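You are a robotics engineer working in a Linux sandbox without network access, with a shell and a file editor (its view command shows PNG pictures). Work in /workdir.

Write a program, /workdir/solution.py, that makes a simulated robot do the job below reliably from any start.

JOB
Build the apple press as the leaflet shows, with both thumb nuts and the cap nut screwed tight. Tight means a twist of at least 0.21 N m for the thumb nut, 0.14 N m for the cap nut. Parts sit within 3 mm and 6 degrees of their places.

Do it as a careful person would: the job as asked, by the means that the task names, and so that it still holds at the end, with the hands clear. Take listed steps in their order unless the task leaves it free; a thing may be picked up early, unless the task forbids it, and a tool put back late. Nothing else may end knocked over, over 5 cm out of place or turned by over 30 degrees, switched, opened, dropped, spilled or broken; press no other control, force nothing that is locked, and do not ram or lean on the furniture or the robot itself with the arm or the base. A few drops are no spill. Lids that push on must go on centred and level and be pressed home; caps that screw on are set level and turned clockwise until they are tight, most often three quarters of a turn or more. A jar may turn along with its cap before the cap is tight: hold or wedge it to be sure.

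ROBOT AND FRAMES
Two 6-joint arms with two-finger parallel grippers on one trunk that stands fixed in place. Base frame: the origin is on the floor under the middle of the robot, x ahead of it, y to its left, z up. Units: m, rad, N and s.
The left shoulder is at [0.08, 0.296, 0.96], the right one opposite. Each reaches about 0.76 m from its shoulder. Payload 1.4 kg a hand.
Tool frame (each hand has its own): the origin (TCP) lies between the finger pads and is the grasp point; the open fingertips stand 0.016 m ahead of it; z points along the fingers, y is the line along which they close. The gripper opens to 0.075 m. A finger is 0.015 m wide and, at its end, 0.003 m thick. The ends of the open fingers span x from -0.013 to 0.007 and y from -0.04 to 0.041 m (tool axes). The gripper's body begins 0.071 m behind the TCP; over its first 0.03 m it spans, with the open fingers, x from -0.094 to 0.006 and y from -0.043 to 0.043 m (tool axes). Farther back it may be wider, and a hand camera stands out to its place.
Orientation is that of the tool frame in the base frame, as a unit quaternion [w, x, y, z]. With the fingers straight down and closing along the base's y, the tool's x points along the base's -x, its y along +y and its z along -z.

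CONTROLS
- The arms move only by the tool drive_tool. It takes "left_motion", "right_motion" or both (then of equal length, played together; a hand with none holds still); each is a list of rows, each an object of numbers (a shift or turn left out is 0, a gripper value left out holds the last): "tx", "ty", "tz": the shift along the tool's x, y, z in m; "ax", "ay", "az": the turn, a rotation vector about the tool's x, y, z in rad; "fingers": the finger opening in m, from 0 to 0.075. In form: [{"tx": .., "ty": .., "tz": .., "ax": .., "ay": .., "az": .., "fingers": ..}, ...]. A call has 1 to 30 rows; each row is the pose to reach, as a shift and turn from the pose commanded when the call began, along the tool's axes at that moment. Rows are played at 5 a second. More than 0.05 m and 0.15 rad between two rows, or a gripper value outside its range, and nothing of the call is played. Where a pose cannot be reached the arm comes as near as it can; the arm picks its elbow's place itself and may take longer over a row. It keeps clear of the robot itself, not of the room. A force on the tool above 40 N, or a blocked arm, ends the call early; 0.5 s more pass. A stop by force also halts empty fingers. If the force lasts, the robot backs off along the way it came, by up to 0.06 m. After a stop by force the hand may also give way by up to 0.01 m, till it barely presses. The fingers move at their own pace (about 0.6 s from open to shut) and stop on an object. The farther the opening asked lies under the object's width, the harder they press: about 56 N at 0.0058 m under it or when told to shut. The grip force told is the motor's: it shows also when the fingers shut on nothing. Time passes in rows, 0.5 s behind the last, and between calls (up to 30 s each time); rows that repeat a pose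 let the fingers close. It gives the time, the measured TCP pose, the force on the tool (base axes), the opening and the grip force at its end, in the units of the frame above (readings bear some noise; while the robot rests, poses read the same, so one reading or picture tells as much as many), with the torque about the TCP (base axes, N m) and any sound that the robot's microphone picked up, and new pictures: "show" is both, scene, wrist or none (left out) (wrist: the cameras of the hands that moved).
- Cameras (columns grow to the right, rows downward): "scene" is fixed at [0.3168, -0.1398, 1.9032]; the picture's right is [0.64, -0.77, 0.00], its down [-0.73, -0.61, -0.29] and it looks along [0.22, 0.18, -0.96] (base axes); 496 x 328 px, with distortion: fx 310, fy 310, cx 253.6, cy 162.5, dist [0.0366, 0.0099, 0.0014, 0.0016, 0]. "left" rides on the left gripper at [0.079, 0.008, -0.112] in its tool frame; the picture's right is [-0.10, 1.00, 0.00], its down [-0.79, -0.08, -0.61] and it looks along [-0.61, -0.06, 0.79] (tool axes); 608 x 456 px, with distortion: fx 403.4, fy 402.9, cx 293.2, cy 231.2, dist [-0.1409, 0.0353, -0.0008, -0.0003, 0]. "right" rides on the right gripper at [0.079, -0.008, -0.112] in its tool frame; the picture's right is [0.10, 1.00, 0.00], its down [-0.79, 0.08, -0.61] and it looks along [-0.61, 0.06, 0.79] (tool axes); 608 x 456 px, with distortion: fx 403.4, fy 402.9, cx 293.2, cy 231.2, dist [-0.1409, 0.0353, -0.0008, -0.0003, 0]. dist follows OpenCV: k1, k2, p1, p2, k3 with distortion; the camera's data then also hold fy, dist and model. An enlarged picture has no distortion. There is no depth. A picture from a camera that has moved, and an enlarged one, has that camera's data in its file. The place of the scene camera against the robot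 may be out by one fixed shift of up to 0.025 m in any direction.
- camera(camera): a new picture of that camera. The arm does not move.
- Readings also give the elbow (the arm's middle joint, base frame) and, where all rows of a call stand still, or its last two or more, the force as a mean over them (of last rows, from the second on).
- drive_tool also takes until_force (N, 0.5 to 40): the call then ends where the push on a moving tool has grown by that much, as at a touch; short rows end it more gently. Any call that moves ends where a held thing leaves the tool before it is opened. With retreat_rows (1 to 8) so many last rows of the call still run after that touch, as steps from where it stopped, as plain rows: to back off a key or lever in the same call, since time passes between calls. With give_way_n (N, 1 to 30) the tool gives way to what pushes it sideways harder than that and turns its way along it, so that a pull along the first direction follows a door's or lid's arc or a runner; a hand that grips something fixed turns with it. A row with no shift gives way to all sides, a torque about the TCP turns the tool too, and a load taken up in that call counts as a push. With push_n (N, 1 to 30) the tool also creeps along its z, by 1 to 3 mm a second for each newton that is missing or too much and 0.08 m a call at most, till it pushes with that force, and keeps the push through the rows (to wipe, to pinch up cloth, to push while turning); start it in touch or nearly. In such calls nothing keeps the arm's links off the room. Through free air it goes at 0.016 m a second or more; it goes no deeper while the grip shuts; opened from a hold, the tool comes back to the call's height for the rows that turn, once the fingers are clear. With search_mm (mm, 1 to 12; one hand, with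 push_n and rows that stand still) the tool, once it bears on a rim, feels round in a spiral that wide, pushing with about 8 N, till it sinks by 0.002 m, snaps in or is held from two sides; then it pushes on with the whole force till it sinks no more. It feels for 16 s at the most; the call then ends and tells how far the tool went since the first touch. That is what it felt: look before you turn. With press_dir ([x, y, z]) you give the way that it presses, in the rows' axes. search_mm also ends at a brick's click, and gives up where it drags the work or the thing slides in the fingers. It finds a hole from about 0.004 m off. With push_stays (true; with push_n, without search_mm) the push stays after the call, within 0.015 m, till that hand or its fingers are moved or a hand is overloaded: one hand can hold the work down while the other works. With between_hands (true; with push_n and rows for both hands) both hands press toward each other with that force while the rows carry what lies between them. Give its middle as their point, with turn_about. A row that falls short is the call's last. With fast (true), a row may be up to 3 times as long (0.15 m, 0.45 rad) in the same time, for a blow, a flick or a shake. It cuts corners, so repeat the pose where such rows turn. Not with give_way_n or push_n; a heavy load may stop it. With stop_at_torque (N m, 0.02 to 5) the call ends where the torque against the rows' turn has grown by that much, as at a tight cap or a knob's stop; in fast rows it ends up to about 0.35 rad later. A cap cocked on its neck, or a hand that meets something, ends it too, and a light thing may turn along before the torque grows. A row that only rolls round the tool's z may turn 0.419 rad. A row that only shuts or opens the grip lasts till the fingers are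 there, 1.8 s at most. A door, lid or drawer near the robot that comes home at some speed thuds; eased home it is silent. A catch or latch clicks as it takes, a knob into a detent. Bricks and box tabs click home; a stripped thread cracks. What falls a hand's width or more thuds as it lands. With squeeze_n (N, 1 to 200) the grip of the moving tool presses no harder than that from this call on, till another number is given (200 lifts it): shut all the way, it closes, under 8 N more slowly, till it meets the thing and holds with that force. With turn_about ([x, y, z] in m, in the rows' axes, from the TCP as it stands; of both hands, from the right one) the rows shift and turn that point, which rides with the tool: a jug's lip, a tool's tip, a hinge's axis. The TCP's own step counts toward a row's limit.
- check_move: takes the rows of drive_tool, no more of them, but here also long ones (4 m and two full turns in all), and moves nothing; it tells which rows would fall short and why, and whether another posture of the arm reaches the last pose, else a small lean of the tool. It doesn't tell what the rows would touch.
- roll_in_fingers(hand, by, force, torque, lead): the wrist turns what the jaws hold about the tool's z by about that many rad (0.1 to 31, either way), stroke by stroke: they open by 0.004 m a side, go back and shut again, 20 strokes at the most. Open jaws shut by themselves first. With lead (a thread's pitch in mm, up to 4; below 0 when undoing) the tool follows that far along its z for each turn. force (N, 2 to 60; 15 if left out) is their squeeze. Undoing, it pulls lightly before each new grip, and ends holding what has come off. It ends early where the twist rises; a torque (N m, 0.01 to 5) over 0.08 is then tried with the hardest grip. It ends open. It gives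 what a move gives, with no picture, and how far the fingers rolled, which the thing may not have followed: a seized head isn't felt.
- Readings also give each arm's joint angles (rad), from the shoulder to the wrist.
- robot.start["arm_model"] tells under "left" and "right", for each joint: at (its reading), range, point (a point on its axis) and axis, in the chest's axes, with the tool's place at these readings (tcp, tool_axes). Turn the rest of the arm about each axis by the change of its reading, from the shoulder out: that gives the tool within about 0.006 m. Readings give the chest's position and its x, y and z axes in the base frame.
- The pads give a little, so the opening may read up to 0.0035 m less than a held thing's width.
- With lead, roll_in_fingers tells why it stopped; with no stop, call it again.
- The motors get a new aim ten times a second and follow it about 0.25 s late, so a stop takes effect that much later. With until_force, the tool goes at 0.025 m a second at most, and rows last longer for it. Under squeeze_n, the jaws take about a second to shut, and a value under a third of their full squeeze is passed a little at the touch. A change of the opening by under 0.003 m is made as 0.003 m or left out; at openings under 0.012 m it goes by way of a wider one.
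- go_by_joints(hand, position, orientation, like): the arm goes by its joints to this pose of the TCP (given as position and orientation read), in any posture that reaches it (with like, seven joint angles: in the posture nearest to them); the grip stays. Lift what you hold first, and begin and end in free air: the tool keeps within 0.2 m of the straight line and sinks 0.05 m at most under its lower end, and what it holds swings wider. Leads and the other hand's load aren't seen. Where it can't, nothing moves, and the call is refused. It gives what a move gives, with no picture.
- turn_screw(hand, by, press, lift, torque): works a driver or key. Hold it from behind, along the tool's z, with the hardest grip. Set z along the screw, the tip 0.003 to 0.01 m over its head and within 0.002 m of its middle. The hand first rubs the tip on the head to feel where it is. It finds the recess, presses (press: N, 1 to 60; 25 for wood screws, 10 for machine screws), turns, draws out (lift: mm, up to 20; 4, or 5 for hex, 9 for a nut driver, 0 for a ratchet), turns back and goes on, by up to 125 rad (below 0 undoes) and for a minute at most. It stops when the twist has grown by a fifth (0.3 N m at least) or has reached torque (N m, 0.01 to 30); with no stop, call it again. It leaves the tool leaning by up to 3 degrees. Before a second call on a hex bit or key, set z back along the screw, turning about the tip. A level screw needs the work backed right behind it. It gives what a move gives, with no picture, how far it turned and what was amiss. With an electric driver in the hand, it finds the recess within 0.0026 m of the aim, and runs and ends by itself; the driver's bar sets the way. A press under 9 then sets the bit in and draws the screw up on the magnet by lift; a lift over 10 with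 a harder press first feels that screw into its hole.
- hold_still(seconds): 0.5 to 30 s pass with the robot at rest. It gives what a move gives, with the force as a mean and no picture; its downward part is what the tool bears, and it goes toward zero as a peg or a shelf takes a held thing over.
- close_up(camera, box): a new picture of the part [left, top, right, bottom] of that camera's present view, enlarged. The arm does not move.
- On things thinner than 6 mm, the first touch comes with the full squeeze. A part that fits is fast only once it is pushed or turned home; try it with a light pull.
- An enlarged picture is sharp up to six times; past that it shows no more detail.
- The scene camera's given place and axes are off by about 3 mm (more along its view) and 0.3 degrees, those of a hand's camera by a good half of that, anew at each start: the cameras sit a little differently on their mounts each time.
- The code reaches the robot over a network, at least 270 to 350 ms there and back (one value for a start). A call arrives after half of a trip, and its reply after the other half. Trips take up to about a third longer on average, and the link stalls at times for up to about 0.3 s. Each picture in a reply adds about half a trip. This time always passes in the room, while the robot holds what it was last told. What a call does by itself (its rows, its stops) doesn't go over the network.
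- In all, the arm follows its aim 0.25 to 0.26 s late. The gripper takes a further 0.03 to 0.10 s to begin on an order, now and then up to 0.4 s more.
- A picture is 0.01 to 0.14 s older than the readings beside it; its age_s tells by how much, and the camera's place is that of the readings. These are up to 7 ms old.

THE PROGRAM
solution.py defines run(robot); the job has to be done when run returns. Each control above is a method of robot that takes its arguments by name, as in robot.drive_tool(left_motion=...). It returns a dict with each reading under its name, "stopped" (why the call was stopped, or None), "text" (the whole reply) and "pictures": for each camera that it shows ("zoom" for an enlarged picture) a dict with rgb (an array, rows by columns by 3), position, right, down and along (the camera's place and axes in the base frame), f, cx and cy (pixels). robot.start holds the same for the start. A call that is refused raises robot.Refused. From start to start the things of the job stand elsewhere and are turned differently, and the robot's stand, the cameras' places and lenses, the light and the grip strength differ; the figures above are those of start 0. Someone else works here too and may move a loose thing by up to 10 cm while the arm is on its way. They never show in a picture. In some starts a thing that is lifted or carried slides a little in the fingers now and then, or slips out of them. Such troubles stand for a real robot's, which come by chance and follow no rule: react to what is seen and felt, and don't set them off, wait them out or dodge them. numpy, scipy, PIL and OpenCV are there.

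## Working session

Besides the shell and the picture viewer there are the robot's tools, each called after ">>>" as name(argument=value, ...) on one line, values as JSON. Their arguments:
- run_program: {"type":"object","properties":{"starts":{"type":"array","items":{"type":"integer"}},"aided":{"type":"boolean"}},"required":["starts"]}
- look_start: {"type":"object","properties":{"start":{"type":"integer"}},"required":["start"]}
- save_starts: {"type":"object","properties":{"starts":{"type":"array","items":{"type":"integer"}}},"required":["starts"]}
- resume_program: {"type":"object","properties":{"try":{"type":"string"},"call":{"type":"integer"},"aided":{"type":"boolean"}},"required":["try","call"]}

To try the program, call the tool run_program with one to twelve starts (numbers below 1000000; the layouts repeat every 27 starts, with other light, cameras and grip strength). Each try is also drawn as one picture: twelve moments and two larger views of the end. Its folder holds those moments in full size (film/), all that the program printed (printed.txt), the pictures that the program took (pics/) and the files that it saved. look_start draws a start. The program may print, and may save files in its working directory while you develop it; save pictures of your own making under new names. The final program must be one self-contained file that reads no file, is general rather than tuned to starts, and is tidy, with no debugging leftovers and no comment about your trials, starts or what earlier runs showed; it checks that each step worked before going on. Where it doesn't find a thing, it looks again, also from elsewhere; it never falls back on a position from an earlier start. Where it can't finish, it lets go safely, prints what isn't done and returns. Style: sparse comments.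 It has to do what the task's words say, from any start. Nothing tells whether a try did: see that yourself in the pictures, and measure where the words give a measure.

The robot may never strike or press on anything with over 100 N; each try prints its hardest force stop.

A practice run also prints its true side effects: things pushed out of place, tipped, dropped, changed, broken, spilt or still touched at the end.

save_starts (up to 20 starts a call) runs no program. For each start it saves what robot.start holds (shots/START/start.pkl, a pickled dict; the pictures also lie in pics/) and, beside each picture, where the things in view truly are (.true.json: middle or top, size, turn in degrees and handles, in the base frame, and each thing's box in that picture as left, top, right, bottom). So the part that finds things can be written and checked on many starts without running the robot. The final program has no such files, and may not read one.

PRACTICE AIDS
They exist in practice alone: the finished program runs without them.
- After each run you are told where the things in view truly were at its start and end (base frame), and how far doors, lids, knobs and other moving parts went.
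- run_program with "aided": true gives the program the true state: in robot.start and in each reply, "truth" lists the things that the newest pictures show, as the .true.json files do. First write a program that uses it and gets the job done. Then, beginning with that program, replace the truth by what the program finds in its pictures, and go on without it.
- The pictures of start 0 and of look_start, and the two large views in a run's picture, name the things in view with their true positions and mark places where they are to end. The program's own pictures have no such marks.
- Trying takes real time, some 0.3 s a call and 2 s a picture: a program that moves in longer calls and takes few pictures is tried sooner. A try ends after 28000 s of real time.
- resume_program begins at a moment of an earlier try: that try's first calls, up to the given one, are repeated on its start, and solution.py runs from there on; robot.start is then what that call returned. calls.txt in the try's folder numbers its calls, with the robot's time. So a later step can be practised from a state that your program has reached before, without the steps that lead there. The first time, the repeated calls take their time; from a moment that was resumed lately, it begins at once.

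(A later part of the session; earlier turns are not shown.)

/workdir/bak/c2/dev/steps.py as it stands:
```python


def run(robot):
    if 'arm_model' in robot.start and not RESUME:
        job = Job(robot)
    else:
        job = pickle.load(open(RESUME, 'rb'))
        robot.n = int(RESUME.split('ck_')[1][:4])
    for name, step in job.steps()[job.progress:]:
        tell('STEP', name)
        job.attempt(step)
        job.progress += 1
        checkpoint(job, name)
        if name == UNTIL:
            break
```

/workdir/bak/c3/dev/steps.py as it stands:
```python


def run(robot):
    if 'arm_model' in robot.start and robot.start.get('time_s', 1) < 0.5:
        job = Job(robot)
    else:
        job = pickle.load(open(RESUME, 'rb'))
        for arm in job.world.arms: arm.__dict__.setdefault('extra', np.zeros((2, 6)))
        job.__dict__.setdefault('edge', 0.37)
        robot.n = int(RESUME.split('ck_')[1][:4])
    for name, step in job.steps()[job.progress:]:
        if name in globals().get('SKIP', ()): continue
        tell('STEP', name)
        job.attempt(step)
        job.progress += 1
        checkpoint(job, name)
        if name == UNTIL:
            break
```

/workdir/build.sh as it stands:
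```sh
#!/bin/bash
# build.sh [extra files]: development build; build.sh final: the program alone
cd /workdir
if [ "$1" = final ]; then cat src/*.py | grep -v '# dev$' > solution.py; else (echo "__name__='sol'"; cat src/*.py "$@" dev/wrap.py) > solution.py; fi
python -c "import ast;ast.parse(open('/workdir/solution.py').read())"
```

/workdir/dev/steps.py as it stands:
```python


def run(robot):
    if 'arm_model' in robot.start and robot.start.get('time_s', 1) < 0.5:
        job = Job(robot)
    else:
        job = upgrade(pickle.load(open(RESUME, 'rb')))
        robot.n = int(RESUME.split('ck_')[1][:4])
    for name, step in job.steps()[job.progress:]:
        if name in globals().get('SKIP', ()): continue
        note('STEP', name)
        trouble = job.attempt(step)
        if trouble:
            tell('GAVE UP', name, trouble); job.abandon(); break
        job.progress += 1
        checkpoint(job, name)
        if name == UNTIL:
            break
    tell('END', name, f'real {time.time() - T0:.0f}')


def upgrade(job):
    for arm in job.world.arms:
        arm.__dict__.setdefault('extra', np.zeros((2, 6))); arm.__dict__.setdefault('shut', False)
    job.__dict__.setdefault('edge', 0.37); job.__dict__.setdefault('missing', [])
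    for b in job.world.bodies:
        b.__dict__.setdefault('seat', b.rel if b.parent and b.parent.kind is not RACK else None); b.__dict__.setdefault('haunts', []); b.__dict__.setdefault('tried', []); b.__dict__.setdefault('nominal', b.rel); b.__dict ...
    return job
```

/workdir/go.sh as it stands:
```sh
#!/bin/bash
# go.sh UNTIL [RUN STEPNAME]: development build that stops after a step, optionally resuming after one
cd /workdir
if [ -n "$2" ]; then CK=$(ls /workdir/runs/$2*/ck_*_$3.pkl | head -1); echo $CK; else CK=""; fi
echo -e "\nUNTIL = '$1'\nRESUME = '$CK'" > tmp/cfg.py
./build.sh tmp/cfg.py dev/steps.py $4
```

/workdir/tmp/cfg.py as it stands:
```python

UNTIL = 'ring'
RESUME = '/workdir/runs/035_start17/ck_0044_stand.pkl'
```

>>> resume_program(try="035_start17", call=44, aided=true)

```text
start 17: the program ran to its end; ended at 210 s after 46 calls; force stops 0; side effects: none; picture: runs/036_start17/film.png
truly, at the start (base frame, m): press stand middle [0.59, -0.039, 0.846], turned -97.0 degrees; socket ring middle [0.7, -0.277, 0.75], turned -114.0 degrees; oak stave middle [0.447, 0.341, 0.805], turned -96.0 degrees; oak stave middle [0.516, 0.333, 0.805], turned -96.0 degrees; oak stave middle [0.441, 0.291, 0.805], turned -96.0 degrees; oak stave middle [0.511, 0.284, 0.805], turned -96.0 degrees; oak stave middle [0.506, 0.234, 0.805], turned -96.0 degrees; oak stave middle [0.436, 0.241, 0.805], turned -96.0 degrees; oak stave middle [0.431, 0.191, 0.805], turned -96.0 degrees; oak stave middle [0.501, 0.184, 0.805], turned -96.0 degrees; basket hoop middle [0.711, -0.49, 0.753], turned -129.0 degrees; pressing plate middle [0.411, -0.226, 0.774], turned -86.0 degrees; press beam middle [0.715, 0.213, 0.808], turned -60.0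 degrees; hand wheel middle [0.457, -0.421, 0.747], turned -90.0 degrees; thumb nut middle [0.547, -0.211, 0.748], turned -89.0 degrees; thumb nut middle [0.557, -0.276, 0.748], turned -106.0 degrees
truly, at the end (base frame, m): press stand middle [0.49, -0.019, 0.846], turned -98.0 degrees; socket ring middle [0.501, -0.02, 0.79], turned -97.0 degrees; oak stave middle [0.447, 0.341, 0.805], turned -96.0 degrees; oak stave middle [0.516, 0.333, 0.805], turned -96.0 degrees; oak stave middle [0.441, 0.291, 0.805], turned -96.0 degrees; oak stave middle [0.511, 0.284, 0.805], turned -96.0 degrees; oak stave middle [0.506, 0.234, 0.805], turned -96.0 degrees; oak stave middle [0.436, 0.241, 0.805], turned -96.0 degrees; oak stave middle [0.431, 0.191, 0.805], turned -96.0 degrees; oak stave middle [0.501, 0.184, 0.805], turned -96.0 degrees; basket hoop middle [0.711, -0.49, 0.753], turned -129.0 degrees; pressing plate middle [0.411, -0.226, 0.774], turned -86.0 degrees; press beam middle [0.715, 0.213, 0.808], turned -60.0 degrees; hand wheel middle [0.457, -0.421, 0.747], turned -90.0 degrees; thumb nut middle [0.547, -0.211, 0.748], turned -89.0 degrees; thumb nut middle [0.557, -0.276, 0.748], turned -106.0 degrees
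[46] 110s SETBACK the ring is not where it was reach
[66] 157s SETBACK the ring is not where it was staffed
[90] 208s   placed ring [-0.4, 0.2, -0.1, -0.4, 0.0, 0.2]
[90] 208s END ring real 344
```

```bash
cd /workdir && ./go.sh clear && df -h /workdir | tail -1 && du -sh runs
```

```text
/dev/vda        252G  3.9G   78G   5% /
2.4G	runs
```

>>> run_program(starts=[22,23,24,26,29,31,32,33,35,36,37,38], aided=true)

```text
start 22: the program ran to its end; ended at 1643 s after 678 calls; force stops 0; side effects: none; picture: runs/037_start22/film.png
truly, at the start (base frame, m): press stand middle [0.616, 0.031, 0.846], turned -90.0 degrees; socket ring middle [0.67, -0.177, 0.75], turned -85.0 degrees; oak stave middle [0.444, 0.381, 0.805], turned -93.0 degrees; oak stave middle [0.514, 0.377, 0.805], turned -93.0 degrees; oak stave middle [0.442, 0.331, 0.805], turned -93.0 degrees; oak stave middle [0.512, 0.327, 0.805], turned -93.0 degrees; oak stave middle [0.509, 0.277, 0.805], turned -93.0 degrees; oak stave middle [0.439, 0.281, 0.805], turned -93.0 degrees; oak stave middle [0.436, 0.231, 0.805], turned -93.0 degrees; oak stave middle [0.506, 0.227, 0.805], turned -93.0 degrees; basket hoop middle [0.656, -0.352, 0.753], turned -80.0 degrees; pressing plate middle [0.439, -0.143, 0.774], turned -102.0 degrees; press beam middle [0.766, 0.31, 0.808], turned -82.0 degrees; hand wheel middle [0.448, -0.29, 0.747], turned -81.0 degrees; thumb nut middle [0.534, -0.169, 0.748], turned -108.0 degrees; thumb nut middle [0.54, -0.22, 0.748], turned -90.0 degrees
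truly, at the end (base frame, m): press stand middle [0.48, 0.006, 0.846], turned -84.0 degrees; socket ring middle [0.491, 0.008, 0.79], turned -84.0 degrees; oak stave middle [0.456, -0.036, 0.835], turned -129.0 degrees; oak stave middle [0.534, -0.027, 0.835], turned 141.0 degrees; oak stave middle [0.435, 0.002, 0.835], turned -173.0 degrees; oak stave middle [0.497, -0.049, 0.835], turned -84.0 degrees; oak stave middle [0.527, 0.053, 0.835], turned -129.0 degrees; oak stave middle [0.446, 0.043, 0.835], turned -39.0 degrees; oak stave middle [0.485, 0.064, 0.835], turned -84.0 degrees; oak stave middle [0.548, 0.014, 0.835], turned -174.0 degrees; basket hoop middle [0.491, 0.008, 0.887], turned 6.0 degrees; pressing plate middle [0.489, 0.006, 0.835], turned -95.0 degrees; press beam middle [0.491, 0.007, 0.943], turned -84.0 degrees; hand wheel middle [0.491, 0.007, 0.982], turned 6.0 degrees; thumb nut middle [0.481, 0.105, 0.951], turned 36.0 degrees; thumb nut middle [0.503, -0.09, 0.951], turned 69.0 degrees
0.4, 0.7, 0.1, -0.3, 0.6]
[256] 551s   placed stave [-0.3, 0.0, 0.7, 0.6, 0.2, 0.3]
[292] 630s   placed hoop [0.6, -0.4, -0.2, 0.3, -0.1, 0.1]
[321] 689s   placed plate [-1.6, 0.0, 1.7, 0.2, -1.0, 0.0]
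[331] 711s SETBACK the left arm met something follow
Traceback (most recent call last):
  File "solution.py", line 2269, in attempt
    self.recover()
    ~~~~~~~~~~~~^^
  File "solution.py", line 2243, in recover
    self.handler.empty(arm)
    ~~~~~~~~~~~~~~~~~~^^^^^
  File "solution.py", line 2000, in empty
    (self.install if task.parent else self.set_down)(task, arm.held, task.grips[0], task.seats[0])
    ~~~~~~~~~~~~~~~~~~~~~~~~~~~~~~~~~~~~~~~~~~~~~~~~^^^^^^^^^^^^^^^^^^^^^^^^^^^^^^^^^^^^^^^^^^^^^^
  File "solution.py", line 1983, in set_down
    self.let_go(task, body, grip, seat)
    ~~~~~~~~~~~^^^^^^^^^^^^^^^^^^^^^^^^
  File "solution.py", line 1930, in let_go
    self.jolted(task)
    ~~~~~~~~~~~^^^^^^
  File "solution.py", line 1793, in jolted
    mark.loosen(mark.kind.rattle)
    ^^^^^^^^^^^
AttributeError: 'NoneType' object has no attribute 'loosen'
[338] 725s SETBACK 'NoneType' object has no attribute 'loosen' let_go
[351] 757s SETBACK the left arm met something follow
[354] 763s SETBACK the left arm met something follow
Traceback (most recent call last):
  File "solution.py", line 2269, in attempt
    self.recover()
    ~~~~~~~~~~~~^^
  File "solution.py", line 2243, in recover
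    self.handler.empty(arm)
    ~~~~~~~~~~~~~~~~~~^^^^^
  File "solution.py", line 2000, in empty
    (self.install if task.parent else self.set_down)(task, arm.held, task.grips[0], task.seats[0])
    ~~~~~~~~~~~~~~~~~~~~~~~~~~~~~~~~~~~~~~~~~~~~~~~~^^^^^^^^^^^^^^^^^^^^^^^^^^^^^^^^^^^^^^^^^^^^^^
  File "solution.py", line 1983, in set_down
    self.let_go(task, body, grip, seat)
    ~~~~~~~~~~~^^^^^^^^^^^^^^^^^^^^^^^^
  File "solution.py", line 1930, in let_go
    self.jolted(task)
    ~~~~~~~~~~~^^^^^^
  File "solution.py", line 1793, in jolted
    mark.loosen(mark.kind.rattle)
    ^^^^^^^^^^^
AttributeError: 'NoneType' object has no attribute 'loosen'
[360] 774s SETBACK 'NoneType' object has no attribute 'loosen' let_go
[391] 834s   placed beam [0.6, -0.5, 0.3, 0.2, -0.0, 0.1]
[456] 1034s SETBACK no free way reach
[532] 1275s SETBACK the wheel is not where it was follow
[577] 1362s   placed wheel [0.1, 0.5, -0.1, -0.1, -0.1, 0.3]
[648] 1582s   wheel [-0.1, 0.3, -0.3, -0.1, -0.2, 5.8]
[676] 1632s   wheel [0.1, -0.2, 0.2, -0.4, -0.1, 0.6]
[678] 1643s END clear real 3853

start 23: the program ran to its end; ended at 803 s after 393 calls; force stops 0; side effects: ap beam is still touched; ap beam does not stay where it was left; picture: runs/037_start23/film.png
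truly, at the start (base frame, m): press stand middle [0.593, -0.05, 0.846], turned -91.0 degrees; socket ring middle [0.696, -0.266, 0.75], turned -82.0 degrees; oak stave middle [0.519, 0.34, 0.805], turned -116.0 degrees; oak stave middle [0.582, 0.309, 0.805], turned -116.0 degrees; oak stave middle [0.497, 0.295, 0.805], turned -116.0 degrees; oak stave middle [0.56, 0.264, 0.805], turned -116.0 degrees; oak stave middle [0.538, 0.219, 0.805], turned -116.0 degrees; oak stave middle [0.475, 0.25, 0.805], turned -116.0 degrees; oak stave middle [0.453, 0.205, 0.805], turned -116.0 degrees; oak stave middle [0.516, 0.174, 0.805], turned -116.0 degrees; basket hoop middle [0.646, -0.497, 0.753], turned -89.0 degrees; pressing plate middle [0.448, -0.238, 0.774], turned -102.0 degrees; press beam middle [0.754, 0.123, 0.808], turned -97.0 degrees; hand wheel middle [0.431, -0.385, 0.747], turned -75.0 degrees; thumb nut middle [0.543, -0.254, 0.748], turned -63.0 degrees; thumb nut middle [0.546, -0.323, 0.748], turned -101.0 degrees
truly, at the end (base frame, m): press stand middle [0.49, -0.019, 0.846], turned -101.0 degrees; socket ring middle [0.5, -0.021, 0.79], turned -56.0 degrees; oak stave middle [0.453, -0.053, 0.835], turned -145.0 degrees; oak stave middle [0.532, -0.067, 0.835], turned 124.0 degrees; oak stave middle [0.511, 0.035, 0.835], turned -101.0 degrees; oak stave middle [0.556, -0.031, 0.835], turned 169.0 degrees; oak stave middle [0.489, -0.077, 0.835], turned -101.0 degrees; oak stave middle [0.444, -0.01, 0.835], turned 169.0 degrees; oak stave middle [0.468, 0.026, 0.835], turned -56.0 degrees; oak stave middle [0.548, 0.012, 0.835], turned -146.0 degrees; basket hoop middle [0.5, -0.021, 0.887], turned -11.0 degrees; pressing plate middle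 [0.498, -0.022, 0.835], turned -84.0 degrees; press beam middle [0.71, 0.135, 0.819], turned -97.0 degrees; hand wheel middle [0.431, -0.385, 0.747], turned -75.0 degrees; thumb nut middle [0.543, -0.254, 0.748], turned -63.0 degrees; thumb nut middle [0.546, -0.323, 0.748], turned -101.0 degrees
ved
[190] 389s   placed stave [0.5, -0.1, -0.2, 0.8, -0.8, 0.1]
[214] 437s   placed stave [0.2, -0.2, -0.1, 0.1, -0.2, 0.8]
[236] 479s   placed stave [-0.1, 0.2, 0.0, -0.2, -0.1, -0.1]
[260] 527s   placed stave [0.3, -0.6, 0.1, 0.1, -0.4, -0.2]
[283] 567s   placed stave [-0.2, -0.3, 0.0, 0.2, 0.1, 0.0]
[318] 640s   placed hoop [-0.0, 0.1, -0.3, 0.2, -0.1, -0.0]
[341] 686s   placed plate [-1.4, 0.3, 1.8, 0.4, -0.9, 0.0]
[350] 708s SETBACK the left arm met something follow
Traceback (most recent call last):
  File "solution.py", line 2269, in attempt
    self.recover()
    ~~~~~~~~~~~~^^
  File "solution.py", line 2243, in recover
    self.handler.empty(arm)
    ~~~~~~~~~~~~~~~~~~^^^^^
  File "solution.py", line 2000, in empty
    (self.install if task.parent else self.set_down)(task, arm.held, task.grips[0], task.seats[0])
    ~~~~~~~~~~~~~~~~~~~~~~~~~~~~~~~~~~~~~~~~~~~~~~~~^^^^^^^^^^^^^^^^^^^^^^^^^^^^^^^^^^^^^^^^^^^^^^
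  File "solution.py", line 1983, in set_down
    self.let_go(task, body, grip, seat)
    ~~~~~~~~~~~^^^^^^^^^^^^^^^^^^^^^^^^
  File "solution.py", line 1930, in let_go
    self.jolted(task)
    ~~~~~~~~~~~^^^^^^
  File "solution.py", line 1793, in jolted
    mark.loosen(mark.kind.rattle)
    ^^^^^^^^^^^
AttributeError: 'NoneType' object has no attribute 'loosen'
[358] 722s SETBACK 'NoneType' object has no attribute 'loosen' let_go
[371] 755s SETBACK the left arm met something follow
[374] 761s SETBACK the left arm met something follow
Traceback (most recent call last):
  File "solution.py", line 2269, in attempt
    self.recover()
    ~~~~~~~~~~~~^^
  File "solution.py", line 2243, in recover
    self.handler.empty(arm)
    ~~~~~~~~~~~~~~~~~~^^^^^
  File "solution.py", line 2000, in empty
    (self.install if task.parent else self.set_down)(task, arm.held, task.grips[0], task.seats[0])
    ~~~~~~~~~~~~~~~~~~~~~~~~~~~~~~~~~~~~~~~~~~~~~~~~^^^^^^^^^^^^^^^^^^^^^^^^^^^^^^^^^^^^^^^^^^^^^^
  File "solution.py", line 1983, in set_down
    self.let_go(task, body, grip, seat)
    ~~~~~~~~~~~^^^^^^^^^^^^^^^^^^^^^^^^
  File "solution.py", line 1930, in let_go
    self.jolted(task)
    ~~~~~~~~~~~^^^^^^
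  File "solution.py", line 1793, in jolted
    mark.loosen(mark.kind.rattle)
    ^^^^^^^^^^^
AttributeError: 'NoneType' object has no attribute 'loosen'
[379] 771s SETBACK 'NoneType' object has no attribute 'loosen' let_go
[389] 796s SETBACK the left arm met something follow
[389] 796s GAVE UP beam the left arm met something
[393] 803s END beam real 1712

start 24: the program ran to its end; ended at 1090 s after 483 calls; force stops 0; side effects: none; picture: runs/037_start24/film.png
truly, at the start (base frame, m): press stand middle [0.65, -0.057, 0.846], turned -96.0 degrees; socket ring middle [0.652, -0.288, 0.75], turned -85.0 degrees; oak stave middle [0.459, 0.334, 0.805], turned -85.0 degrees; oak stave middle [0.529, 0.34, 0.805], turned -85.0 degrees; oak stave middle [0.463, 0.284, 0.805], turned -85.0 degrees; oak stave middle [0.533, 0.29, 0.805], turned -85.0 degrees; oak stave middle [0.537, 0.24, 0.805], turned -85.0 degrees; oak stave middle [0.467, 0.234, 0.805], turned -85.0 degrees; oak stave middle [0.471, 0.184, 0.805], turned -85.0 degrees; oak stave middle [0.541, 0.19, 0.805], turned -85.0 degrees; basket hoop middle [0.685, -0.474, 0.753], turned -129.0 degrees; pressing plate middle [0.432, -0.148, 0.774], turned -111.0 degrees; press beam middle [0.657, 0.256, 0.808], turned -82.0 degrees; hand wheel middle [0.454, -0.417, 0.747], turned -87.0 degrees; thumb nut middle [0.504, -0.268, 0.748], turned -107.0 degrees; thumb nut middle [0.409, -0.264, 0.748], turned -57.0 degrees
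truly, at the end (base frame, m): press stand middle [0.492, -0.004, 0.846], turned -102.0 degrees; socket ring middle [0.503, -0.006, 0.79], turned -57.0 degrees; oak stave middle [0.471, 0.041, 0.835], turned -56.0 degrees; oak stave middle [0.55, 0.026, 0.835], turned -146.0 degrees; oak stave middle [0.447, 0.006, 0.835], turned 169.0 degrees; oak stave middle [0.491, -0.062, 0.835], turned -102.0 degrees; oak stave middle [0.558, -0.018, 0.835], turned -11.0 degrees; oak stave middle [0.514, 0.05, 0.835], turned -101.0 degrees; oak stave middle [0.455, -0.038, 0.835], turned -146.0 degrees; oak stave middle [0.533, -0.053, 0.835], turned -56.0 degrees; basket hoop middle [0.503, -0.007, 0.887], turned -56.0 degrees; pressing plate middle [0.502, -0.007, 0.835], turned -136.0 degrees; press beam middle [0.502, -0.006, 0.943], turned -102.0 degrees; hand wheel middle [0.454, -0.417, 0.747], turned -87.0 degrees; thumb nut middle [0.484, -0.103, 0.951], turned 75.0 degrees; thumb nut middle [0.409, -0.263, 0.748], turned -57.0 degrees
[82] 177s   placed ring [-0.2, 0.4, 0.0, -0.3, -0.1, 0.1]
[105] 227s   placed stave [-0.5, -0.2, -0.4, -0.2, 0.0, -0.1]
[128] 277s   placed stave [-0.6, -0.1, -0.1, -0.2, 0.0, 0.4]
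[159] 338s   placed stave [-0.4, -0.0, 0.0, 0.2, -0.1, 0.7]
[182] 382s   placed stave [0.3, -0.3, 0.1, 0.1, -0.2, -0.5]
[209] 438s   placed stave [-0.0, -0.1, -0.0, 0.8, 0.4, 0.8]
[231] 482s   placed stave [-0.1, 0.3, -0.2, -0.3, -0.2, -0.1]
[256] 534s   placed stave [0.4, -0.6, 0.1, 0.1, -0.4, -0.0]
[280] 581s   placed stave [-0.3, 0.1, 0.2, -0.1, 0.1, -0.1]
[321] 669s   placed hoop [0.2, -0.3, -0.2, 0.1, 0.0, 0.1]
[349] 732s   placed plate [-0.7, 1.6, 2.0, 4.3, -2.0, -0.0]
[375] 782s   placed plate [0.1, -0.8, 1.3, -0.4, -0.2, -0.0]
[407] 848s   placed beam [-0.1, -0.4, 0.2, -0.2, -0.0, 0.1]
[479] 1072s SETBACK no free way approach
Traceback (most recent call last):
  File "solution.py", line 2269, in attempt
    self.recover()
    ~~~~~~~~~~~~^^
  File "solution.py", line 2243, in recover
    self.handler.empty(arm)
    ~~~~~~~~~~~~~~~~~~^^^^^
  File "solution.py", line 2000, in empty
    (self.install if task.parent else self.set_down)(task, arm.held, task.grips[0], task.seats[0])
    ~~~~~~~~~~~~~~~~~~~~~~~~~~~~~~~~~~~~~~~~~~~~~~~~^^^^^^^^^^^^^^^^^^^^^^^^^^^^^^^^^^^^^^^^^^^^^^
  File "solution.py", line 1983, in set_down
    self.let_go(task, body, grip, seat)
    ~~~~~~~~~~~^^^^^^^^^^^^^^^^^^^^^^^^
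  File "solution.py", line 1930, in let_go
    self.jolted(task)
    ~~~~~~~~~~~^^^^^^
  File "solution.py", line 1793, in jolted
    mark.loosen(mark.kind.rattle)
    ^^^^^^^^^^^
AttributeError: 'NoneType' object has no attribute 'loosen'
[483] 1090s SETBACK 'NoneType' object has no attribute 'loosen' let_go
[483] 1090s SETBACK no free way recover
[483] 1090s SETBACK no free way recover
[483] 1090s SETBACK no free way recover
[483] 1090s SETBACK no free way recover
[483] 1090s GAVE UP nut2 no free way
[483] 1090s END nut2 real 2491

start 26: the program ran to its end; ended at 1641 s after 696 calls; force stops 0; side effects: none; picture: runs/037_start26/film.png
truly, at the start (base frame, m): press stand middle [0.592, -0.039, 0.846], turned -83.0 degrees; socket ring middle [0.663, -0.278, 0.75], turned -63.0 degrees; oak stave middle [0.508, 0.324, 0.805], turned -115.0 degrees; oak stave middle [0.571, 0.294, 0.805], turned -115.0 degrees; oak stave middle [0.487, 0.278, 0.805], turned -115.0 degrees; oak stave middle [0.551, 0.249, 0.805], turned -115.0 degrees; oak stave middle [0.53, 0.203, 0.805], turned -115.0 degrees; oak stave middle [0.466, 0.233, 0.805], turned -115.0 degrees; oak stave middle [0.445, 0.187, 0.805], turned -115.0 degrees; oak stave middle [0.509, 0.158, 0.805], turned -115.0 degrees; basket hoop middle [0.721, -0.454, 0.753], turned -92.0 degrees; pressing plate middle [0.432, -0.277, 0.774], turned -111.0 degrees; press beam middle [0.748, 0.234, 0.808], turned -120.0 degrees; hand wheel middle [0.445, -0.438, 0.747], turned -86.0 degrees; thumb nut middle [0.533, -0.211, 0.748], turned -72.0 degrees; thumb nut middle [0.527, -0.284, 0.748], turned -94.0 degrees
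truly, at the end (base frame, m): press stand middle [0.5, -0.017, 0.846], turned -97.0 degrees; socket ring middle [0.512, -0.017, 0.79], turned -52.0 degrees; oak stave middle [0.468, -0.052, 0.835], turned -142.0 degrees; oak stave middle [0.546, -0.063, 0.835], turned 127.0 degrees; oak stave middle [0.519, 0.039, 0.835], turned -97.0 degrees; oak stave middle [0.568, -0.025, 0.835], turned 173.0 degrees; oak stave middle [0.504, -0.073, 0.835], turned -97.0 degrees; oak stave middle [0.455, -0.01, 0.835], turned 173.0 degrees; oak stave middle [0.477, 0.028, 0.835], turned -52.0 degrees; oak stave middle [0.557, 0.016, 0.835], turned -142.0 degrees; basket hoop middle [0.513, -0.016, 0.887], turned -52.0 degrees; pressing plate middle [0.511, -0.02, 0.835], turned -72.0 degrees; press beam middle [0.511, -0.018, 0.943], turned -97.0 degrees; hand wheel middle [0.511, -0.018, 0.982], turned -6.0 degrees; thumb nut middle [0.525, 0.079, 0.951], turned 75.0 degrees; thumb nut middle [0.499, -0.115, 0.951], turned 84.0 degrees
[64] 142s   placed ring [0.2, 0.4, -0.0, -0.3, -0.1, 0.0]
[95] 214s   placed stave [0.2, 0.3, -0.3, 0.4, 0.0, 0.3]
[120] 266s   placed stave [0.4, -0.3, 0.2, 0.4, -0.4, 0.1]
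[144] 318s   placed stave [-0.3, 0.6, 0.1, 0.2, -0.4, 0.1]
[166] 372s   placed stave [0.5, -0.1, -0.0, 0.1, -0.3, -0.7]
[190] 421s   placed stave [-0.2, -0.1, -0.0, -0.1, -0.3, -0.0]
[220] 475s   placed stave [-0.0, 0.1, -0.4, -0.4, -0.2, -0.4]
[243] 522s   placed stave [0.4, -0.5, 0.4, 0.2, -0.5, 0.2]
[265] 564s   placed stave [0.0, 0.4, 0.5, 0.4, -0.0, 0.3]
[314] 665s   placed hoop [2.2, 0.6, 0.5, 0.3, 0.3, -0.2]
[345] 727s   placed plate [0.1, 0.3, 1.2, 0.9, -2.4, -0.0]
[423] 876s   placed beam [0.1, 0.6, 0.6, 0.0, -0.0, -0.1]
[599] 1375s   placed wheel [-0.5, 0.3, -0.2, -0.2, -0.0, -0.1]
[665] 1577s SETBACK the cap nut is not where it was drive
[694] 1631s   wheel [-0.4, 0.5, -0.8, -0.2, -0.1, 1.9]
[696] 1641s END clear real 3892

start 29: the program ran to its end; ended at 1774 s after 813 calls; force stops 0; side effects: none; picture: runs/037_start29/film.png
truly, at the start (base frame, m): press stand middle [0.617, -0.055, 0.846], turned -94.0 degrees; socket ring middle [0.711, -0.261, 0.75], turned -90.0 degrees; oak stave middle [0.452, 0.342, 0.805], turned -91.0 degrees; oak stave middle [0.522, 0.34, 0.805], turned -91.0 degrees; oak stave middle [0.451, 0.292, 0.805], turned -91.0 degrees; oak stave middle [0.521, 0.29, 0.805], turned -91.0 degrees; oak stave middle [0.52, 0.24, 0.805], turned -91.0 degrees; oak stave middle [0.45, 0.242, 0.805], turned -91.0 degrees; oak stave middle [0.449, 0.192, 0.805], turned -91.0 degrees; oak stave middle [0.519, 0.19, 0.805], turned -91.0 degrees; basket hoop middle [0.706, -0.456, 0.753], turned -106.0 degrees; pressing plate middle [0.438, -0.17, 0.774], turned -92.0 degrees; press beam middle [0.673, 0.234, 0.808], turned -124.0 degrees; hand wheel middle [0.445, -0.399, 0.747], turned -82.0 degrees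; thumb nut middle [0.514, -0.266, 0.748], turned -73.0 degrees; thumb nut middle [0.608, -0.304, 0.748], turned -107.0 degrees
truly, at the end (base frame, m): press stand middle [0.485, -0.006, 0.846], turned -105.0 degrees; socket ring middle [0.496, -0.009, 0.79], turned -105.0 degrees; oak stave middle [0.469, 0.039, 0.835], turned -60.0 degrees; oak stave middle [0.441, 0.006, 0.835], turned 165.0 degrees; oak stave middle [0.481, -0.064, 0.835], turned -105.0 degrees; oak stave middle [0.446, -0.037, 0.835], turned -150.0 degrees; oak stave middle [0.511, 0.046, 0.835], turned -105.0 degrees; basket hoop middle [0.495, -0.009, 0.887], turned -105.0 degrees; pressing plate middle [0.495, -0.012, 0.835], turned -63.0 degrees; press beam middle [0.496, -0.008, 0.943], turned -105.0 degrees; hand wheel middle [0.496, -0.008, 0.982], turned -15.0 degrees; thumb nut middle [0.522, 0.085, 0.951], turned 89.0 degrees; thumb nut middle [0.47, -0.104, 0.951], turned 85.0 degrees; cap nut middle [0.496, -0.008, 1.001], turned 150.0 degrees; stave rack middle [0.486, 0.266, 0.753], turned -91.0 degrees
[72] 150s   placed ring [-0.4, 0.2, -0.1, -0.3, -0.2, 0.0]
[108] 216s   placed stave [-0.4, -0.1, -0.2, 0.0, -0.2, -0.2]
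[141] 278s   placed stave [-0.5, -0.3, 0.2, -0.1, -0.1, 0.2]
[170] 340s   placed stave [0.2, -0.0, 0.1, 0.1, -0.1, 0.1]
[200] 401s   placed stave [-0.2, -0.7, 0.1, 0.2, -0.2, 1.1]
[223] 444s   placed stave [0.4, 0.3, -0.2, -0.1, -0.1, 0.6]
[244] 487s   placed stave [0.2, -0.5, 0.1, 0.0, -0.3, 1.0]
[267] 532s   placed stave [-0.3, 0.1, -0.3, 0.0, -0.1, -0.2]
[291] 584s   placed stave [-0.0, -0.7, -0.1, 0.0, -0.2, 0.3]
[332] 669s   placed hoop [0.4, 0.5, -0.1, 0.1, 0.3, 0.1]
[362] 724s   placed plate [-0.5, 1.4, 2.0, 3.4, -2.5, -0.0]
[364] 730s SETBACK the plate is not where it was reach
[393] 782s SETBACK the plate is lost recover
[421] 829s SETBACK the plate is lost recover
[449] 876s SETBACK the plate is lost recover
[477] 921s SETBACK the plate is lost recover
[489] 940s   placed plate [-0.3, -1.7, -0.8, 0.1, -0.2, -0.0]
[519] 1003s   placed beam [-0.2, -0.8, 0.5, -0.1, -0.0, -0.0]
[701] 1496s   placed wheel [-0.3, 0.2, -0.2, -0.3, -0.3, -0.4]
[780] 1711s   wheel [-0.2, 0.1, -0.3, -0.4, -0.4, 6.3]
[811] 1764s   wheel [-0.1, 0.1, 0.1, -0.2, -0.2, -0.1]
[813] 1774s END clear real 4139

start 31: the program ran to its end; ended at 1473 s after 623 calls; force stops 0; side effects: none; picture: runs/037_start31/film.png
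truly, at the start (base frame, m): press stand middle [0.619, 0.008, 0.846], turned -82.0 degrees; socket ring middle [0.718, -0.226, 0.75], turned -101.0 degrees; oak stave middle [0.471, 0.368, 0.805], turned -102.0 degrees; oak stave middle [0.54, 0.353, 0.805], turned -102.0 degrees; oak stave middle [0.461, 0.319, 0.805], turned -102.0 degrees; oak stave middle [0.529, 0.304, 0.805], turned -102.0 degrees; oak stave middle [0.519, 0.255, 0.805], turned -102.0 degrees; oak stave middle [0.45, 0.27, 0.805], turned -102.0 degrees; oak stave middle [0.44, 0.221, 0.805], turned -102.0 degrees; oak stave middle [0.508, 0.206, 0.805], turned -102.0 degrees; basket hoop middle [0.72, -0.407, 0.753], turned -118.0 degrees; pressing plate middle [0.451, -0.209, 0.774], turned -91.0 degrees; press beam middle [0.681, 0.298, 0.808], turned -80.0 degrees; hand wheel middle [0.444, -0.366, 0.747], turned -81.0 degrees; thumb nut middle [0.538, -0.219, 0.748], turned -70.0 degrees; thumb nut middle [0.598, -0.195, 0.748], turned -106.0 degrees
truly, at the end (base frame, m): press stand middle [0.481, -0.005, 0.846], turned -85.0 degrees; socket ring middle [0.492, -0.004, 0.79], turned -85.0 degrees; oak stave middle [0.455, -0.047, 0.835], turned -130.0 degrees; oak stave middle [0.535, -0.04, 0.835], turned 140.0 degrees; oak stave middle [0.549, 0.002, 0.835], turned -175.0 degrees; oak stave middle [0.497, -0.06, 0.835], turned -85.0 degrees; oak stave middle [0.436, -0.008, 0.835], turned -175.0 degrees; oak stave middle [0.528, 0.04, 0.835], turned -130.0 degrees; basket hoop middle [0.494, -0.003, 0.887], turned -85.0 degrees; pressing plate middle [0.495, -0.004, 0.835], turned -70.0 degrees; press beam middle [0.492, -0.004, 0.943], turned -85.0 degrees; hand wheel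 middle [0.491, -0.004, 0.982], turned 5.0 degrees; thumb nut middle [0.484, 0.093, 0.951], turned 91.0 degrees; thumb nut middle [0.501, -0.102, 0.951], turned 56.0 degrees; cap nut middle [0.492, -0.004, 1.001], turned 157.0 degrees; stave rack middle [0.49, 0.287, 0.753], turned -102.0 degrees
[66] 140s   placed ring [0.2, -0.2, 0.1, -0.3, 0.2, 0.1]
[90] 194s   placed stave [-0.1, 0.1, -0.5, 0.4, -0.1, -0.1]
[115] 243s   placed stave [-0.2, -0.2, -0.1, -0.0, 0.0, 0.3]
[141] 297s   placed stave [-0.4, 0.3, -0.2, 0.4, -0.2, 0.9]
[164] 340s   placed stave [-0.1, -0.4, -0.0, -0.1, -0.3, 0.2]
[188] 388s   placed stave [-0.2, -0.3, -0.4, -0.0, -0.1, 1.0]
[218] 456s   placed stave [0.1, -0.1, -0.2, -0.2, -0.3, 0.1]
[240] 502s   placed stave [0.2, -0.5, 0.2, -0.1, -0.4, 0.2]
[266] 558s   placed stave [-0.6, -0.5, -0.6, -0.5, 0.1, -0.1]
[300] 626s   placed hoop [1.7, -1.6, 0.1, -0.0, 0.1, -0.5]
[332] 687s   placed plate [1.2, -0.3, 1.6, 0.3, 1.8, 0.0]
[371] 762s   placed beam [-0.0, -0.3, 0.4, 0.0, 0.0, 0.2]
[542] 1237s   placed wheel [-0.5, 0.6, -0.1, -0.1, 0.2, -0.1]
[621] 1463s   wheel [-0.3, 0.5, -0.5, -0.2, -0.0, -0.4]
[623] 1473s END clear real 3531

start 32: the program ran to its end; ended at 1533 s after 647 calls; force stops 0; side effects: none; picture: runs/037_start32/film.png
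truly, at the start (base frame, m): press stand middle [0.555, -0.007, 0.846], turned -94.0 degrees; socket ring middle [0.601, -0.227, 0.75], turned -97.0 degrees; oak stave middle [0.423, 0.337, 0.805], turned -99.0 degrees; oak stave middle [0.492, 0.326, 0.805], turned -99.0 degrees; oak stave middle [0.415, 0.288, 0.805], turned -99.0 degrees; oak stave middle [0.484, 0.277, 0.805], turned -99.0 degrees; oak stave middle [0.476, 0.227, 0.805], turned -99.0 degrees; oak stave middle [0.407, 0.239, 0.805], turned -99.0 degrees; oak stave middle [0.399, 0.189, 0.805], turned -99.0 degrees; oak stave middle [0.468, 0.178, 0.805], turned -99.0 degrees; basket hoop middle [0.549, -0.448, 0.753], turned -101.0 degrees; pressing plate middle [0.357, -0.134, 0.774], turned -87.0 degrees; press beam middle [0.647, 0.295, 0.808], turned -83.0 degrees; hand wheel middle [0.385, -0.34, 0.747], turned -72.0 degrees; thumb nut middle [0.447, -0.214, 0.748], turned -78.0 degrees; thumb nut middle [0.49, -0.27, 0.748], turned -90.0 degrees
truly, at the end (base frame, m): press stand middle [0.502, -0.008, 0.846], turned -91.0 degrees; socket ring middle [0.513, -0.008, 0.79], turned -46.0 degrees; oak stave middle [0.472, -0.047, 0.835], turned -135.0 degrees; oak stave middle [0.553, -0.048, 0.835], turned 134.0 degrees; oak stave middle [0.456, -0.007, 0.835], turned 179.0 degrees; oak stave middle [0.57, -0.008, 0.835], turned 179.0 degrees; oak stave middle [0.553, 0.032, 0.835], turned -136.0 degrees; oak stave middle [0.473, 0.033, 0.835], turned -46.0 degrees; oak stave middle [0.513, 0.05, 0.835], turned -91.0 degrees; oak stave middle [0.513, -0.063, 0.835], turned -91.0 degrees; basket hoop middle [0.512, -0.008, 0.887], turned -91.0 degrees; pressing plate middle [0.51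, -0.009, 0.835], turned -88.0 degrees; press beam middle [0.513, -0.007, 0.943], turned -91.0 degrees; hand wheel middle [0.513, -0.007, 0.982], turned 4.0 degrees; thumb nut middle [0.515, 0.09, 0.951], turned 98.0 degrees; thumb nut middle [0.513, -0.106, 0.951], turned 85.0 degrees
[70] 150s   placed ring [0.1, 0.3, -0.1, -0.4, -0.0, -0.0]
[97] 212s   placed stave [0.0, 0.4, -0.4, 0.4, -0.1, -0.1]
[126] 271s   placed stave [0.4, -0.2, -0.1, 0.2, -0.1, -0.1]
[154] 325s   placed stave [-0.4, 0.0, -0.6, -0.2, -0.4, 0.1]
[176] 374s   placed stave [-0.1, -0.3, -0.3, -0.1, -0.3, -0.1]
[197] 419s   placed stave [0.0, -0.4, -0.0, -0.1, -0.3, 0.4]
REFUSED go_by_joints it found no way there; nothing moved
[224] 477s   placed stave [-0.3, 0.5, -0.4, 0.1, -0.1, -0.0]
[247] 524s   placed stave [0.2, -0.5, 0.3, 0.2, -0.5, 0.2]
[269] 566s   placed stave [-0.1, -0.3, 0.3, 0.2, 0.0, 0.1]
[310] 652s   placed hoop [-0.7, 0.5, -0.2, 0.1, 0.3, -0.2]
[337] 707s   placed plate [-1.2, 0.5, 1.1, 1.7, -1.8, -0.0]
[371] 771s   placed beam [-0.2, -0.6, 0.2, 0.5, 0.1, -0.0]
[567] 1297s   placed wheel [-0.2, 0.4, -0.3, 0.0, -0.1, -0.0]
[644] 1518s   wheel [0.2, -0.1, -0.2, -0.3, 0.1, 4.4]
[647] 1533s END clear real 3652

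start 33: the program ran to its end; ended at 1560 s after 634 calls; force stops 0; side effects: none; picture: runs/037_start33/film.png
truly, at the start (base frame, m): press stand middle [0.55, 0.013, 0.846], turned -82.0 degrees; socket ring middle [0.667, -0.218, 0.75], turned -90.0 degrees; oak stave middle [0.404, 0.369, 0.805], turned -105.0 degrees; oak stave middle [0.472, 0.351, 0.805], turned -105.0 degrees; oak stave middle [0.391, 0.321, 0.805], turned -105.0 degrees; oak stave middle [0.459, 0.303, 0.805], turned -105.0 degrees; oak stave middle [0.446, 0.254, 0.805], turned -105.0 degrees; oak stave middle [0.378, 0.272, 0.805], turned -105.0 degrees; oak stave middle [0.366, 0.224, 0.805], turned -105.0 degrees; oak stave middle [0.433, 0.206, 0.805], turned -105.0 degrees; basket hoop middle [0.648, -0.405, 0.753], turned -124.0 degrees; pressing plate middle [0.37, -0.193, 0.774], turned -73.0 degrees; press beam middle [0.723, 0.257, 0.808], turned -90.0 degrees; hand wheel middle [0.39, -0.342, 0.747], turned -78.0 degrees; thumb nut middle [0.514, -0.213, 0.748], turned -84.0 degrees; thumb nut middle [0.545, -0.266, 0.748], turned -74.0 degrees
truly, at the end (base frame, m): press stand middle [0.493, 0.004, 0.846], turned -82.0 degrees; socket ring middle [0.504, 0.005, 0.79], turned -82.0 degrees; oak stave middle [0.47, -0.04, 0.835], turned -127.0 degrees; oak stave middle [0.55, -0.029, 0.835], turned 143.0 degrees; oak stave middle [0.561, 0.014, 0.835], turned -172.0 degrees; oak stave middle [0.512, -0.05, 0.835], turned -82.0 degrees; oak stave middle [0.448, -0.002, 0.835], turned -170.0 degrees; oak stave middle [0.458, 0.039, 0.835], turned 143.0 degrees; basket hoop middle [0.504, 0.005, 0.887], turned -82.0 degrees; pressing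 plate middle [0.504, 0.004, 0.835], turned -42.0 degrees; press beam middle [0.505, 0.005, 0.943], turned -83.0 degrees; hand wheel middle [0.504, 0.005, 0.982], turned 8.0 degrees; thumb nut middle [0.491, 0.102, 0.951], turned 67.0 degrees; thumb nut middle [0.519, -0.092, 0.951], turned 90.0 degrees; cap nut middle [0.505, 0.005, 1.001], turned 128.0 degrees; stave rack middle [0.419, 0.287, 0.753], turned -105.0 degrees
[65] 138s   placed ring [0.0, 0.4, 0.0, -0.1, -0.3, 0.1]
[88] 195s   placed stave [0.3, 0.2, -0.5, 0.4, -0.1, 0.3]
[111] 240s   placed stave [0.3, -0.3, -0.5, 0.1, -0.2, -0.3]
[132] 287s   placed stave [-0.3, -0.2, -0.3, 0.1, -0.3, 0.4]
[154] 340s   placed stave [0.2, -0.3, 0.1, 0.0, -0.3, -0.2]
[175] 385s   placed stave [0.2, -0.4, -0.0, 0.0, -0.3, 0.5]
[200] 447s   placed stave [-0.1, 0.2, -0.2, -0.3, -0.2, -0.3]
[222] 494s   placed stave [0.2, 0.1, -0.1, 0.0, -0.0, 0.5]
[250] 552s   placed stave [-0.1, 0.1, -0.2, 0.1, -0.1, -0.2]
[286] 632s   placed hoop [-0.2, -0.5, -0.2, 0.2, 0.0, 0.1]
[297] 664s SETBACK the plate is not where it was follow
[330] 726s   placed plate [-0.7, 0.5, 1.8, 1.0, -0.5, -0.0]
[358] 784s   placed beam [-0.5, -0.3, 0.4, 0.3, -0.1, 0.1]
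[528] 1266s   placed wheel [0.5, -0.5, -0.2, -0.2, -0.2, 0.2]
[604] 1494s   wheel [-0.2, -0.2, -0.4, -0.1, 0.0, 6.8]
[631] 1544s   wheel [-0.2, 0.5, -0.3, -0.1, -0.3, 0.6]
[634] 1560s END clear real 3636

start 35: the program ran to its end; ended at 1626 s after 715 calls; force stops 0; side effects: none; picture: runs/037_start35/film.png
truly, at the start (base frame, m): press stand middle [0.655, -0.052, 0.846], turned -77.0 degrees; socket ring middle [0.664, -0.299, 0.75], turned -78.0 degrees; oak stave middle [0.444, 0.287, 0.805], turned -77.0 degrees; oak stave middle [0.512, 0.303, 0.805], turned -77.0 degrees; oak stave middle [0.455, 0.239, 0.805], turned -77.0 degrees; oak stave middle [0.523, 0.254, 0.805], turned -77.0 degrees; oak stave middle [0.534, 0.205, 0.805], turned -77.0 degrees; oak stave middle [0.466, 0.19, 0.805], turned -77.0 degrees; oak stave middle [0.477, 0.141, 0.805], turned -77.0 degrees; oak stave middle [0.545, 0.157, 0.805], turned -77.0 degrees; basket hoop middle [0.684, -0.493, 0.753], turned -70.0 degrees; pressing plate middle [0.409, -0.227, 0.774], turned -94.0 degrees; press beam middle [0.696, 0.256, 0.808], turned -113.0 degrees; hand wheel middle [0.438, -0.39, 0.747], turned -70.0 degrees; thumb nut middle [0.45, -0.124, 0.748], turned -120.0 degrees; thumb nut middle [0.524, -0.251, 0.748], turned -107.0 degrees
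truly, at the end (base frame, m): press stand middle [0.488, -0.019, 0.846], turned -96.0 degrees; socket ring middle [0.499, -0.02, 0.79], turned -51.0 degrees; oak stave middle [0.463, 0.024, 0.835], turned -51.0 degrees; oak stave middle [0.443, -0.014, 0.835], turned 174.0 degrees; oak stave middle [0.494, -0.076, 0.835], turned -95.0 degrees; oak stave middle [0.556, -0.025, 0.835], turned -6.0 degrees; oak stave middle [0.505, 0.037, 0.835], turned -96.0 degrees; oak stave middle [0.456, -0.055, 0.835], turned -141.0 degrees; oak stave middle [0.535, -0.063, 0.835], turned -51.0 degrees; basket hoop middle [0.501, -0.019, 0.887], turned -6.0 degrees; pressing plate middle [0.498, -0.022, 0.835], turned -85.0 degrees; press beam middle [0.499, -0.019, 0.943], turned -96.0 degrees; hand wheel middle [0.5, -0.019, 0.982], turned -6.0 degrees; thumb nut middle [0.51, 0.077, 0.951], turned -9.0 degrees; thumb nut middle [0.49, -0.118, 0.951], turned 71.0 degrees; cap nut middle [0.499, -0.019, 1.001], turned 119.0 degrees
[83] 175s   placed ring [-0.1, 0.4, -0.1, -0.4, -0.1, -0.2]
[117] 241s   placed stave [-0.2, -0.4, -0.9, -0.2, 0.0, -0.3]
[154] 312s   placed stave [-0.4, 0.2, -0.1, -0.1, -0.0, -0.1]
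[180] 362s   placed stave [-0.4, 0.1, -0.5, -0.2, -0.1, 0.4]
[204] 407s   placed stave [-0.3, -0.3, -0.1, -0.2, -0.2, -0.6]
[229] 456s   placed stave [-0.0, -0.3, -0.2, 0.1, -0.1, 0.5]
[253] 502s   placed stave [-0.3, 0.0, -0.5, -0.2, -0.0, -0.5]
[277] 552s   placed stave [0.0, -0.6, 0.1, 0.1, -0.2, 0.4]
[307] 606s   placed stave [0.0, 0.2, 0.2, 0.1, 0.1, 0.4]
[344] 682s   placed hoop [0.9, -2.1, -0.1, 0.1, 0.1, -0.3]
[375] 745s   placed plate [-1.2, -0.9, 0.7, 1.3, -0.5, 0.0]
[408] 809s   placed beam [-0.8, -0.0, 0.4, 0.2, 0.0, 0.1]
[477] 1018s SETBACK the thumb nut is not where it was reach
[603] 1339s   placed wheel [-0.1, 0.3, -0.2, -0.1, 0.0, 0.0]
[681] 1557s   wheel [-0.0, -0.0, -0.2, -0.4, 0.1, 7.1]
[712] 1610s   wheel [0.6, -0.3, -0.2, -0.4, 0.2, -0.2]
[715] 1626s END clear real 3804

start 36: the program ran to its end; ended at 1723 s after 711 calls; force stops 0; side effects: none; picture: runs/037_start36/film.png
truly, at the start (base frame, m): press stand middle [0.609, 0.035, 0.846], turned -88.0 degrees; socket ring middle [0.658, -0.185, 0.75], turned -99.0 degrees; oak stave middle [0.45, 0.363, 0.805], turned -105.0 degrees; oak stave middle [0.518, 0.345, 0.805], turned -105.0 degrees; oak stave middle [0.437, 0.314, 0.805], turned -105.0 degrees; oak stave middle [0.505, 0.297, 0.805], turned -105.0 degrees; oak stave middle [0.492, 0.248, 0.805], turned -105.0 degrees; oak stave middle [0.425, 0.266, 0.805], turned -105.0 degrees; oak stave middle [0.412, 0.218, 0.805], turned -105.0 degrees; oak stave middle [0.48, 0.2, 0.805], turned -105.0 degrees; basket hoop middle [0.726, -0.355, 0.753], turned -79.0 degrees; pressing plate middle [0.448, -0.15, 0.774], turned -92.0 degrees; press beam middle [0.619, 0.369, 0.808], turned -87.0 degrees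; hand wheel middle [0.438, -0.29, 0.747], turned -70.0 degrees; thumb nut middle [0.41, -0.06, 0.748], turned -61.0 degrees; thumb nut middle [0.542, -0.193, 0.748], turned -101.0 degrees
truly, at the end (base frame, m): press stand middle [0.499, 0.014, 0.846], turned -81.0 degrees; socket ring middle [0.511, 0.017, 0.79], turned -82.0 degrees; oak stave middle [0.477, -0.029, 0.835], turned -127.0 degrees; oak stave middle [0.557, -0.017, 0.835], turned 143.0 degrees; oak stave middle [0.502, 0.073, 0.835], turned -82.0 degrees; oak stave middle [0.567, 0.025, 0.835], turned -172.0 degrees; oak stave middle [0.519, -0.04, 0.835], turned -82.0 degrees; oak stave middle [0.455, 0.009, 0.835], turned -172.0 degrees; oak stave middle [0.466, 0.05, 0.835], turned 143.0 degrees; oak stave middle [0.545, 0.063, 0.835], turned -127.0 degrees; basket hoop middle [0.512, 0.016, 0.887], turned 8.0 degrees; pressing plate middle [0.509, 0.015, 0.835], turned -85.0 degrees; press beam middle [0.51, 0.016, 0.943], turned -82.0 degrees; hand wheel middle [0.51, 0.016, 0.982], turned 9.0 degrees; thumb nut middle [0.496, 0.113, 0.951], turned 59.0 degrees; thumb nut middle [0.525, -0.081, 0.951], turned 49.0 degrees
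[49] 109s SETBACK the ring is not where it was reach
[81] 175s   placed ring [0.6, -1.0, -0.0, -0.3, -0.0, -0.2]
[105] 231s   placed stave [0.4, 0.2, -0.5, 0.1, -0.1, -0.3]
[129] 279s   placed stave [-0.3, -0.2, -0.1, 0.1, -0.2, 0.0]
[158] 339s   placed stave [-0.5, -0.2, -0.5, -0.1, -0.3, 0.6]
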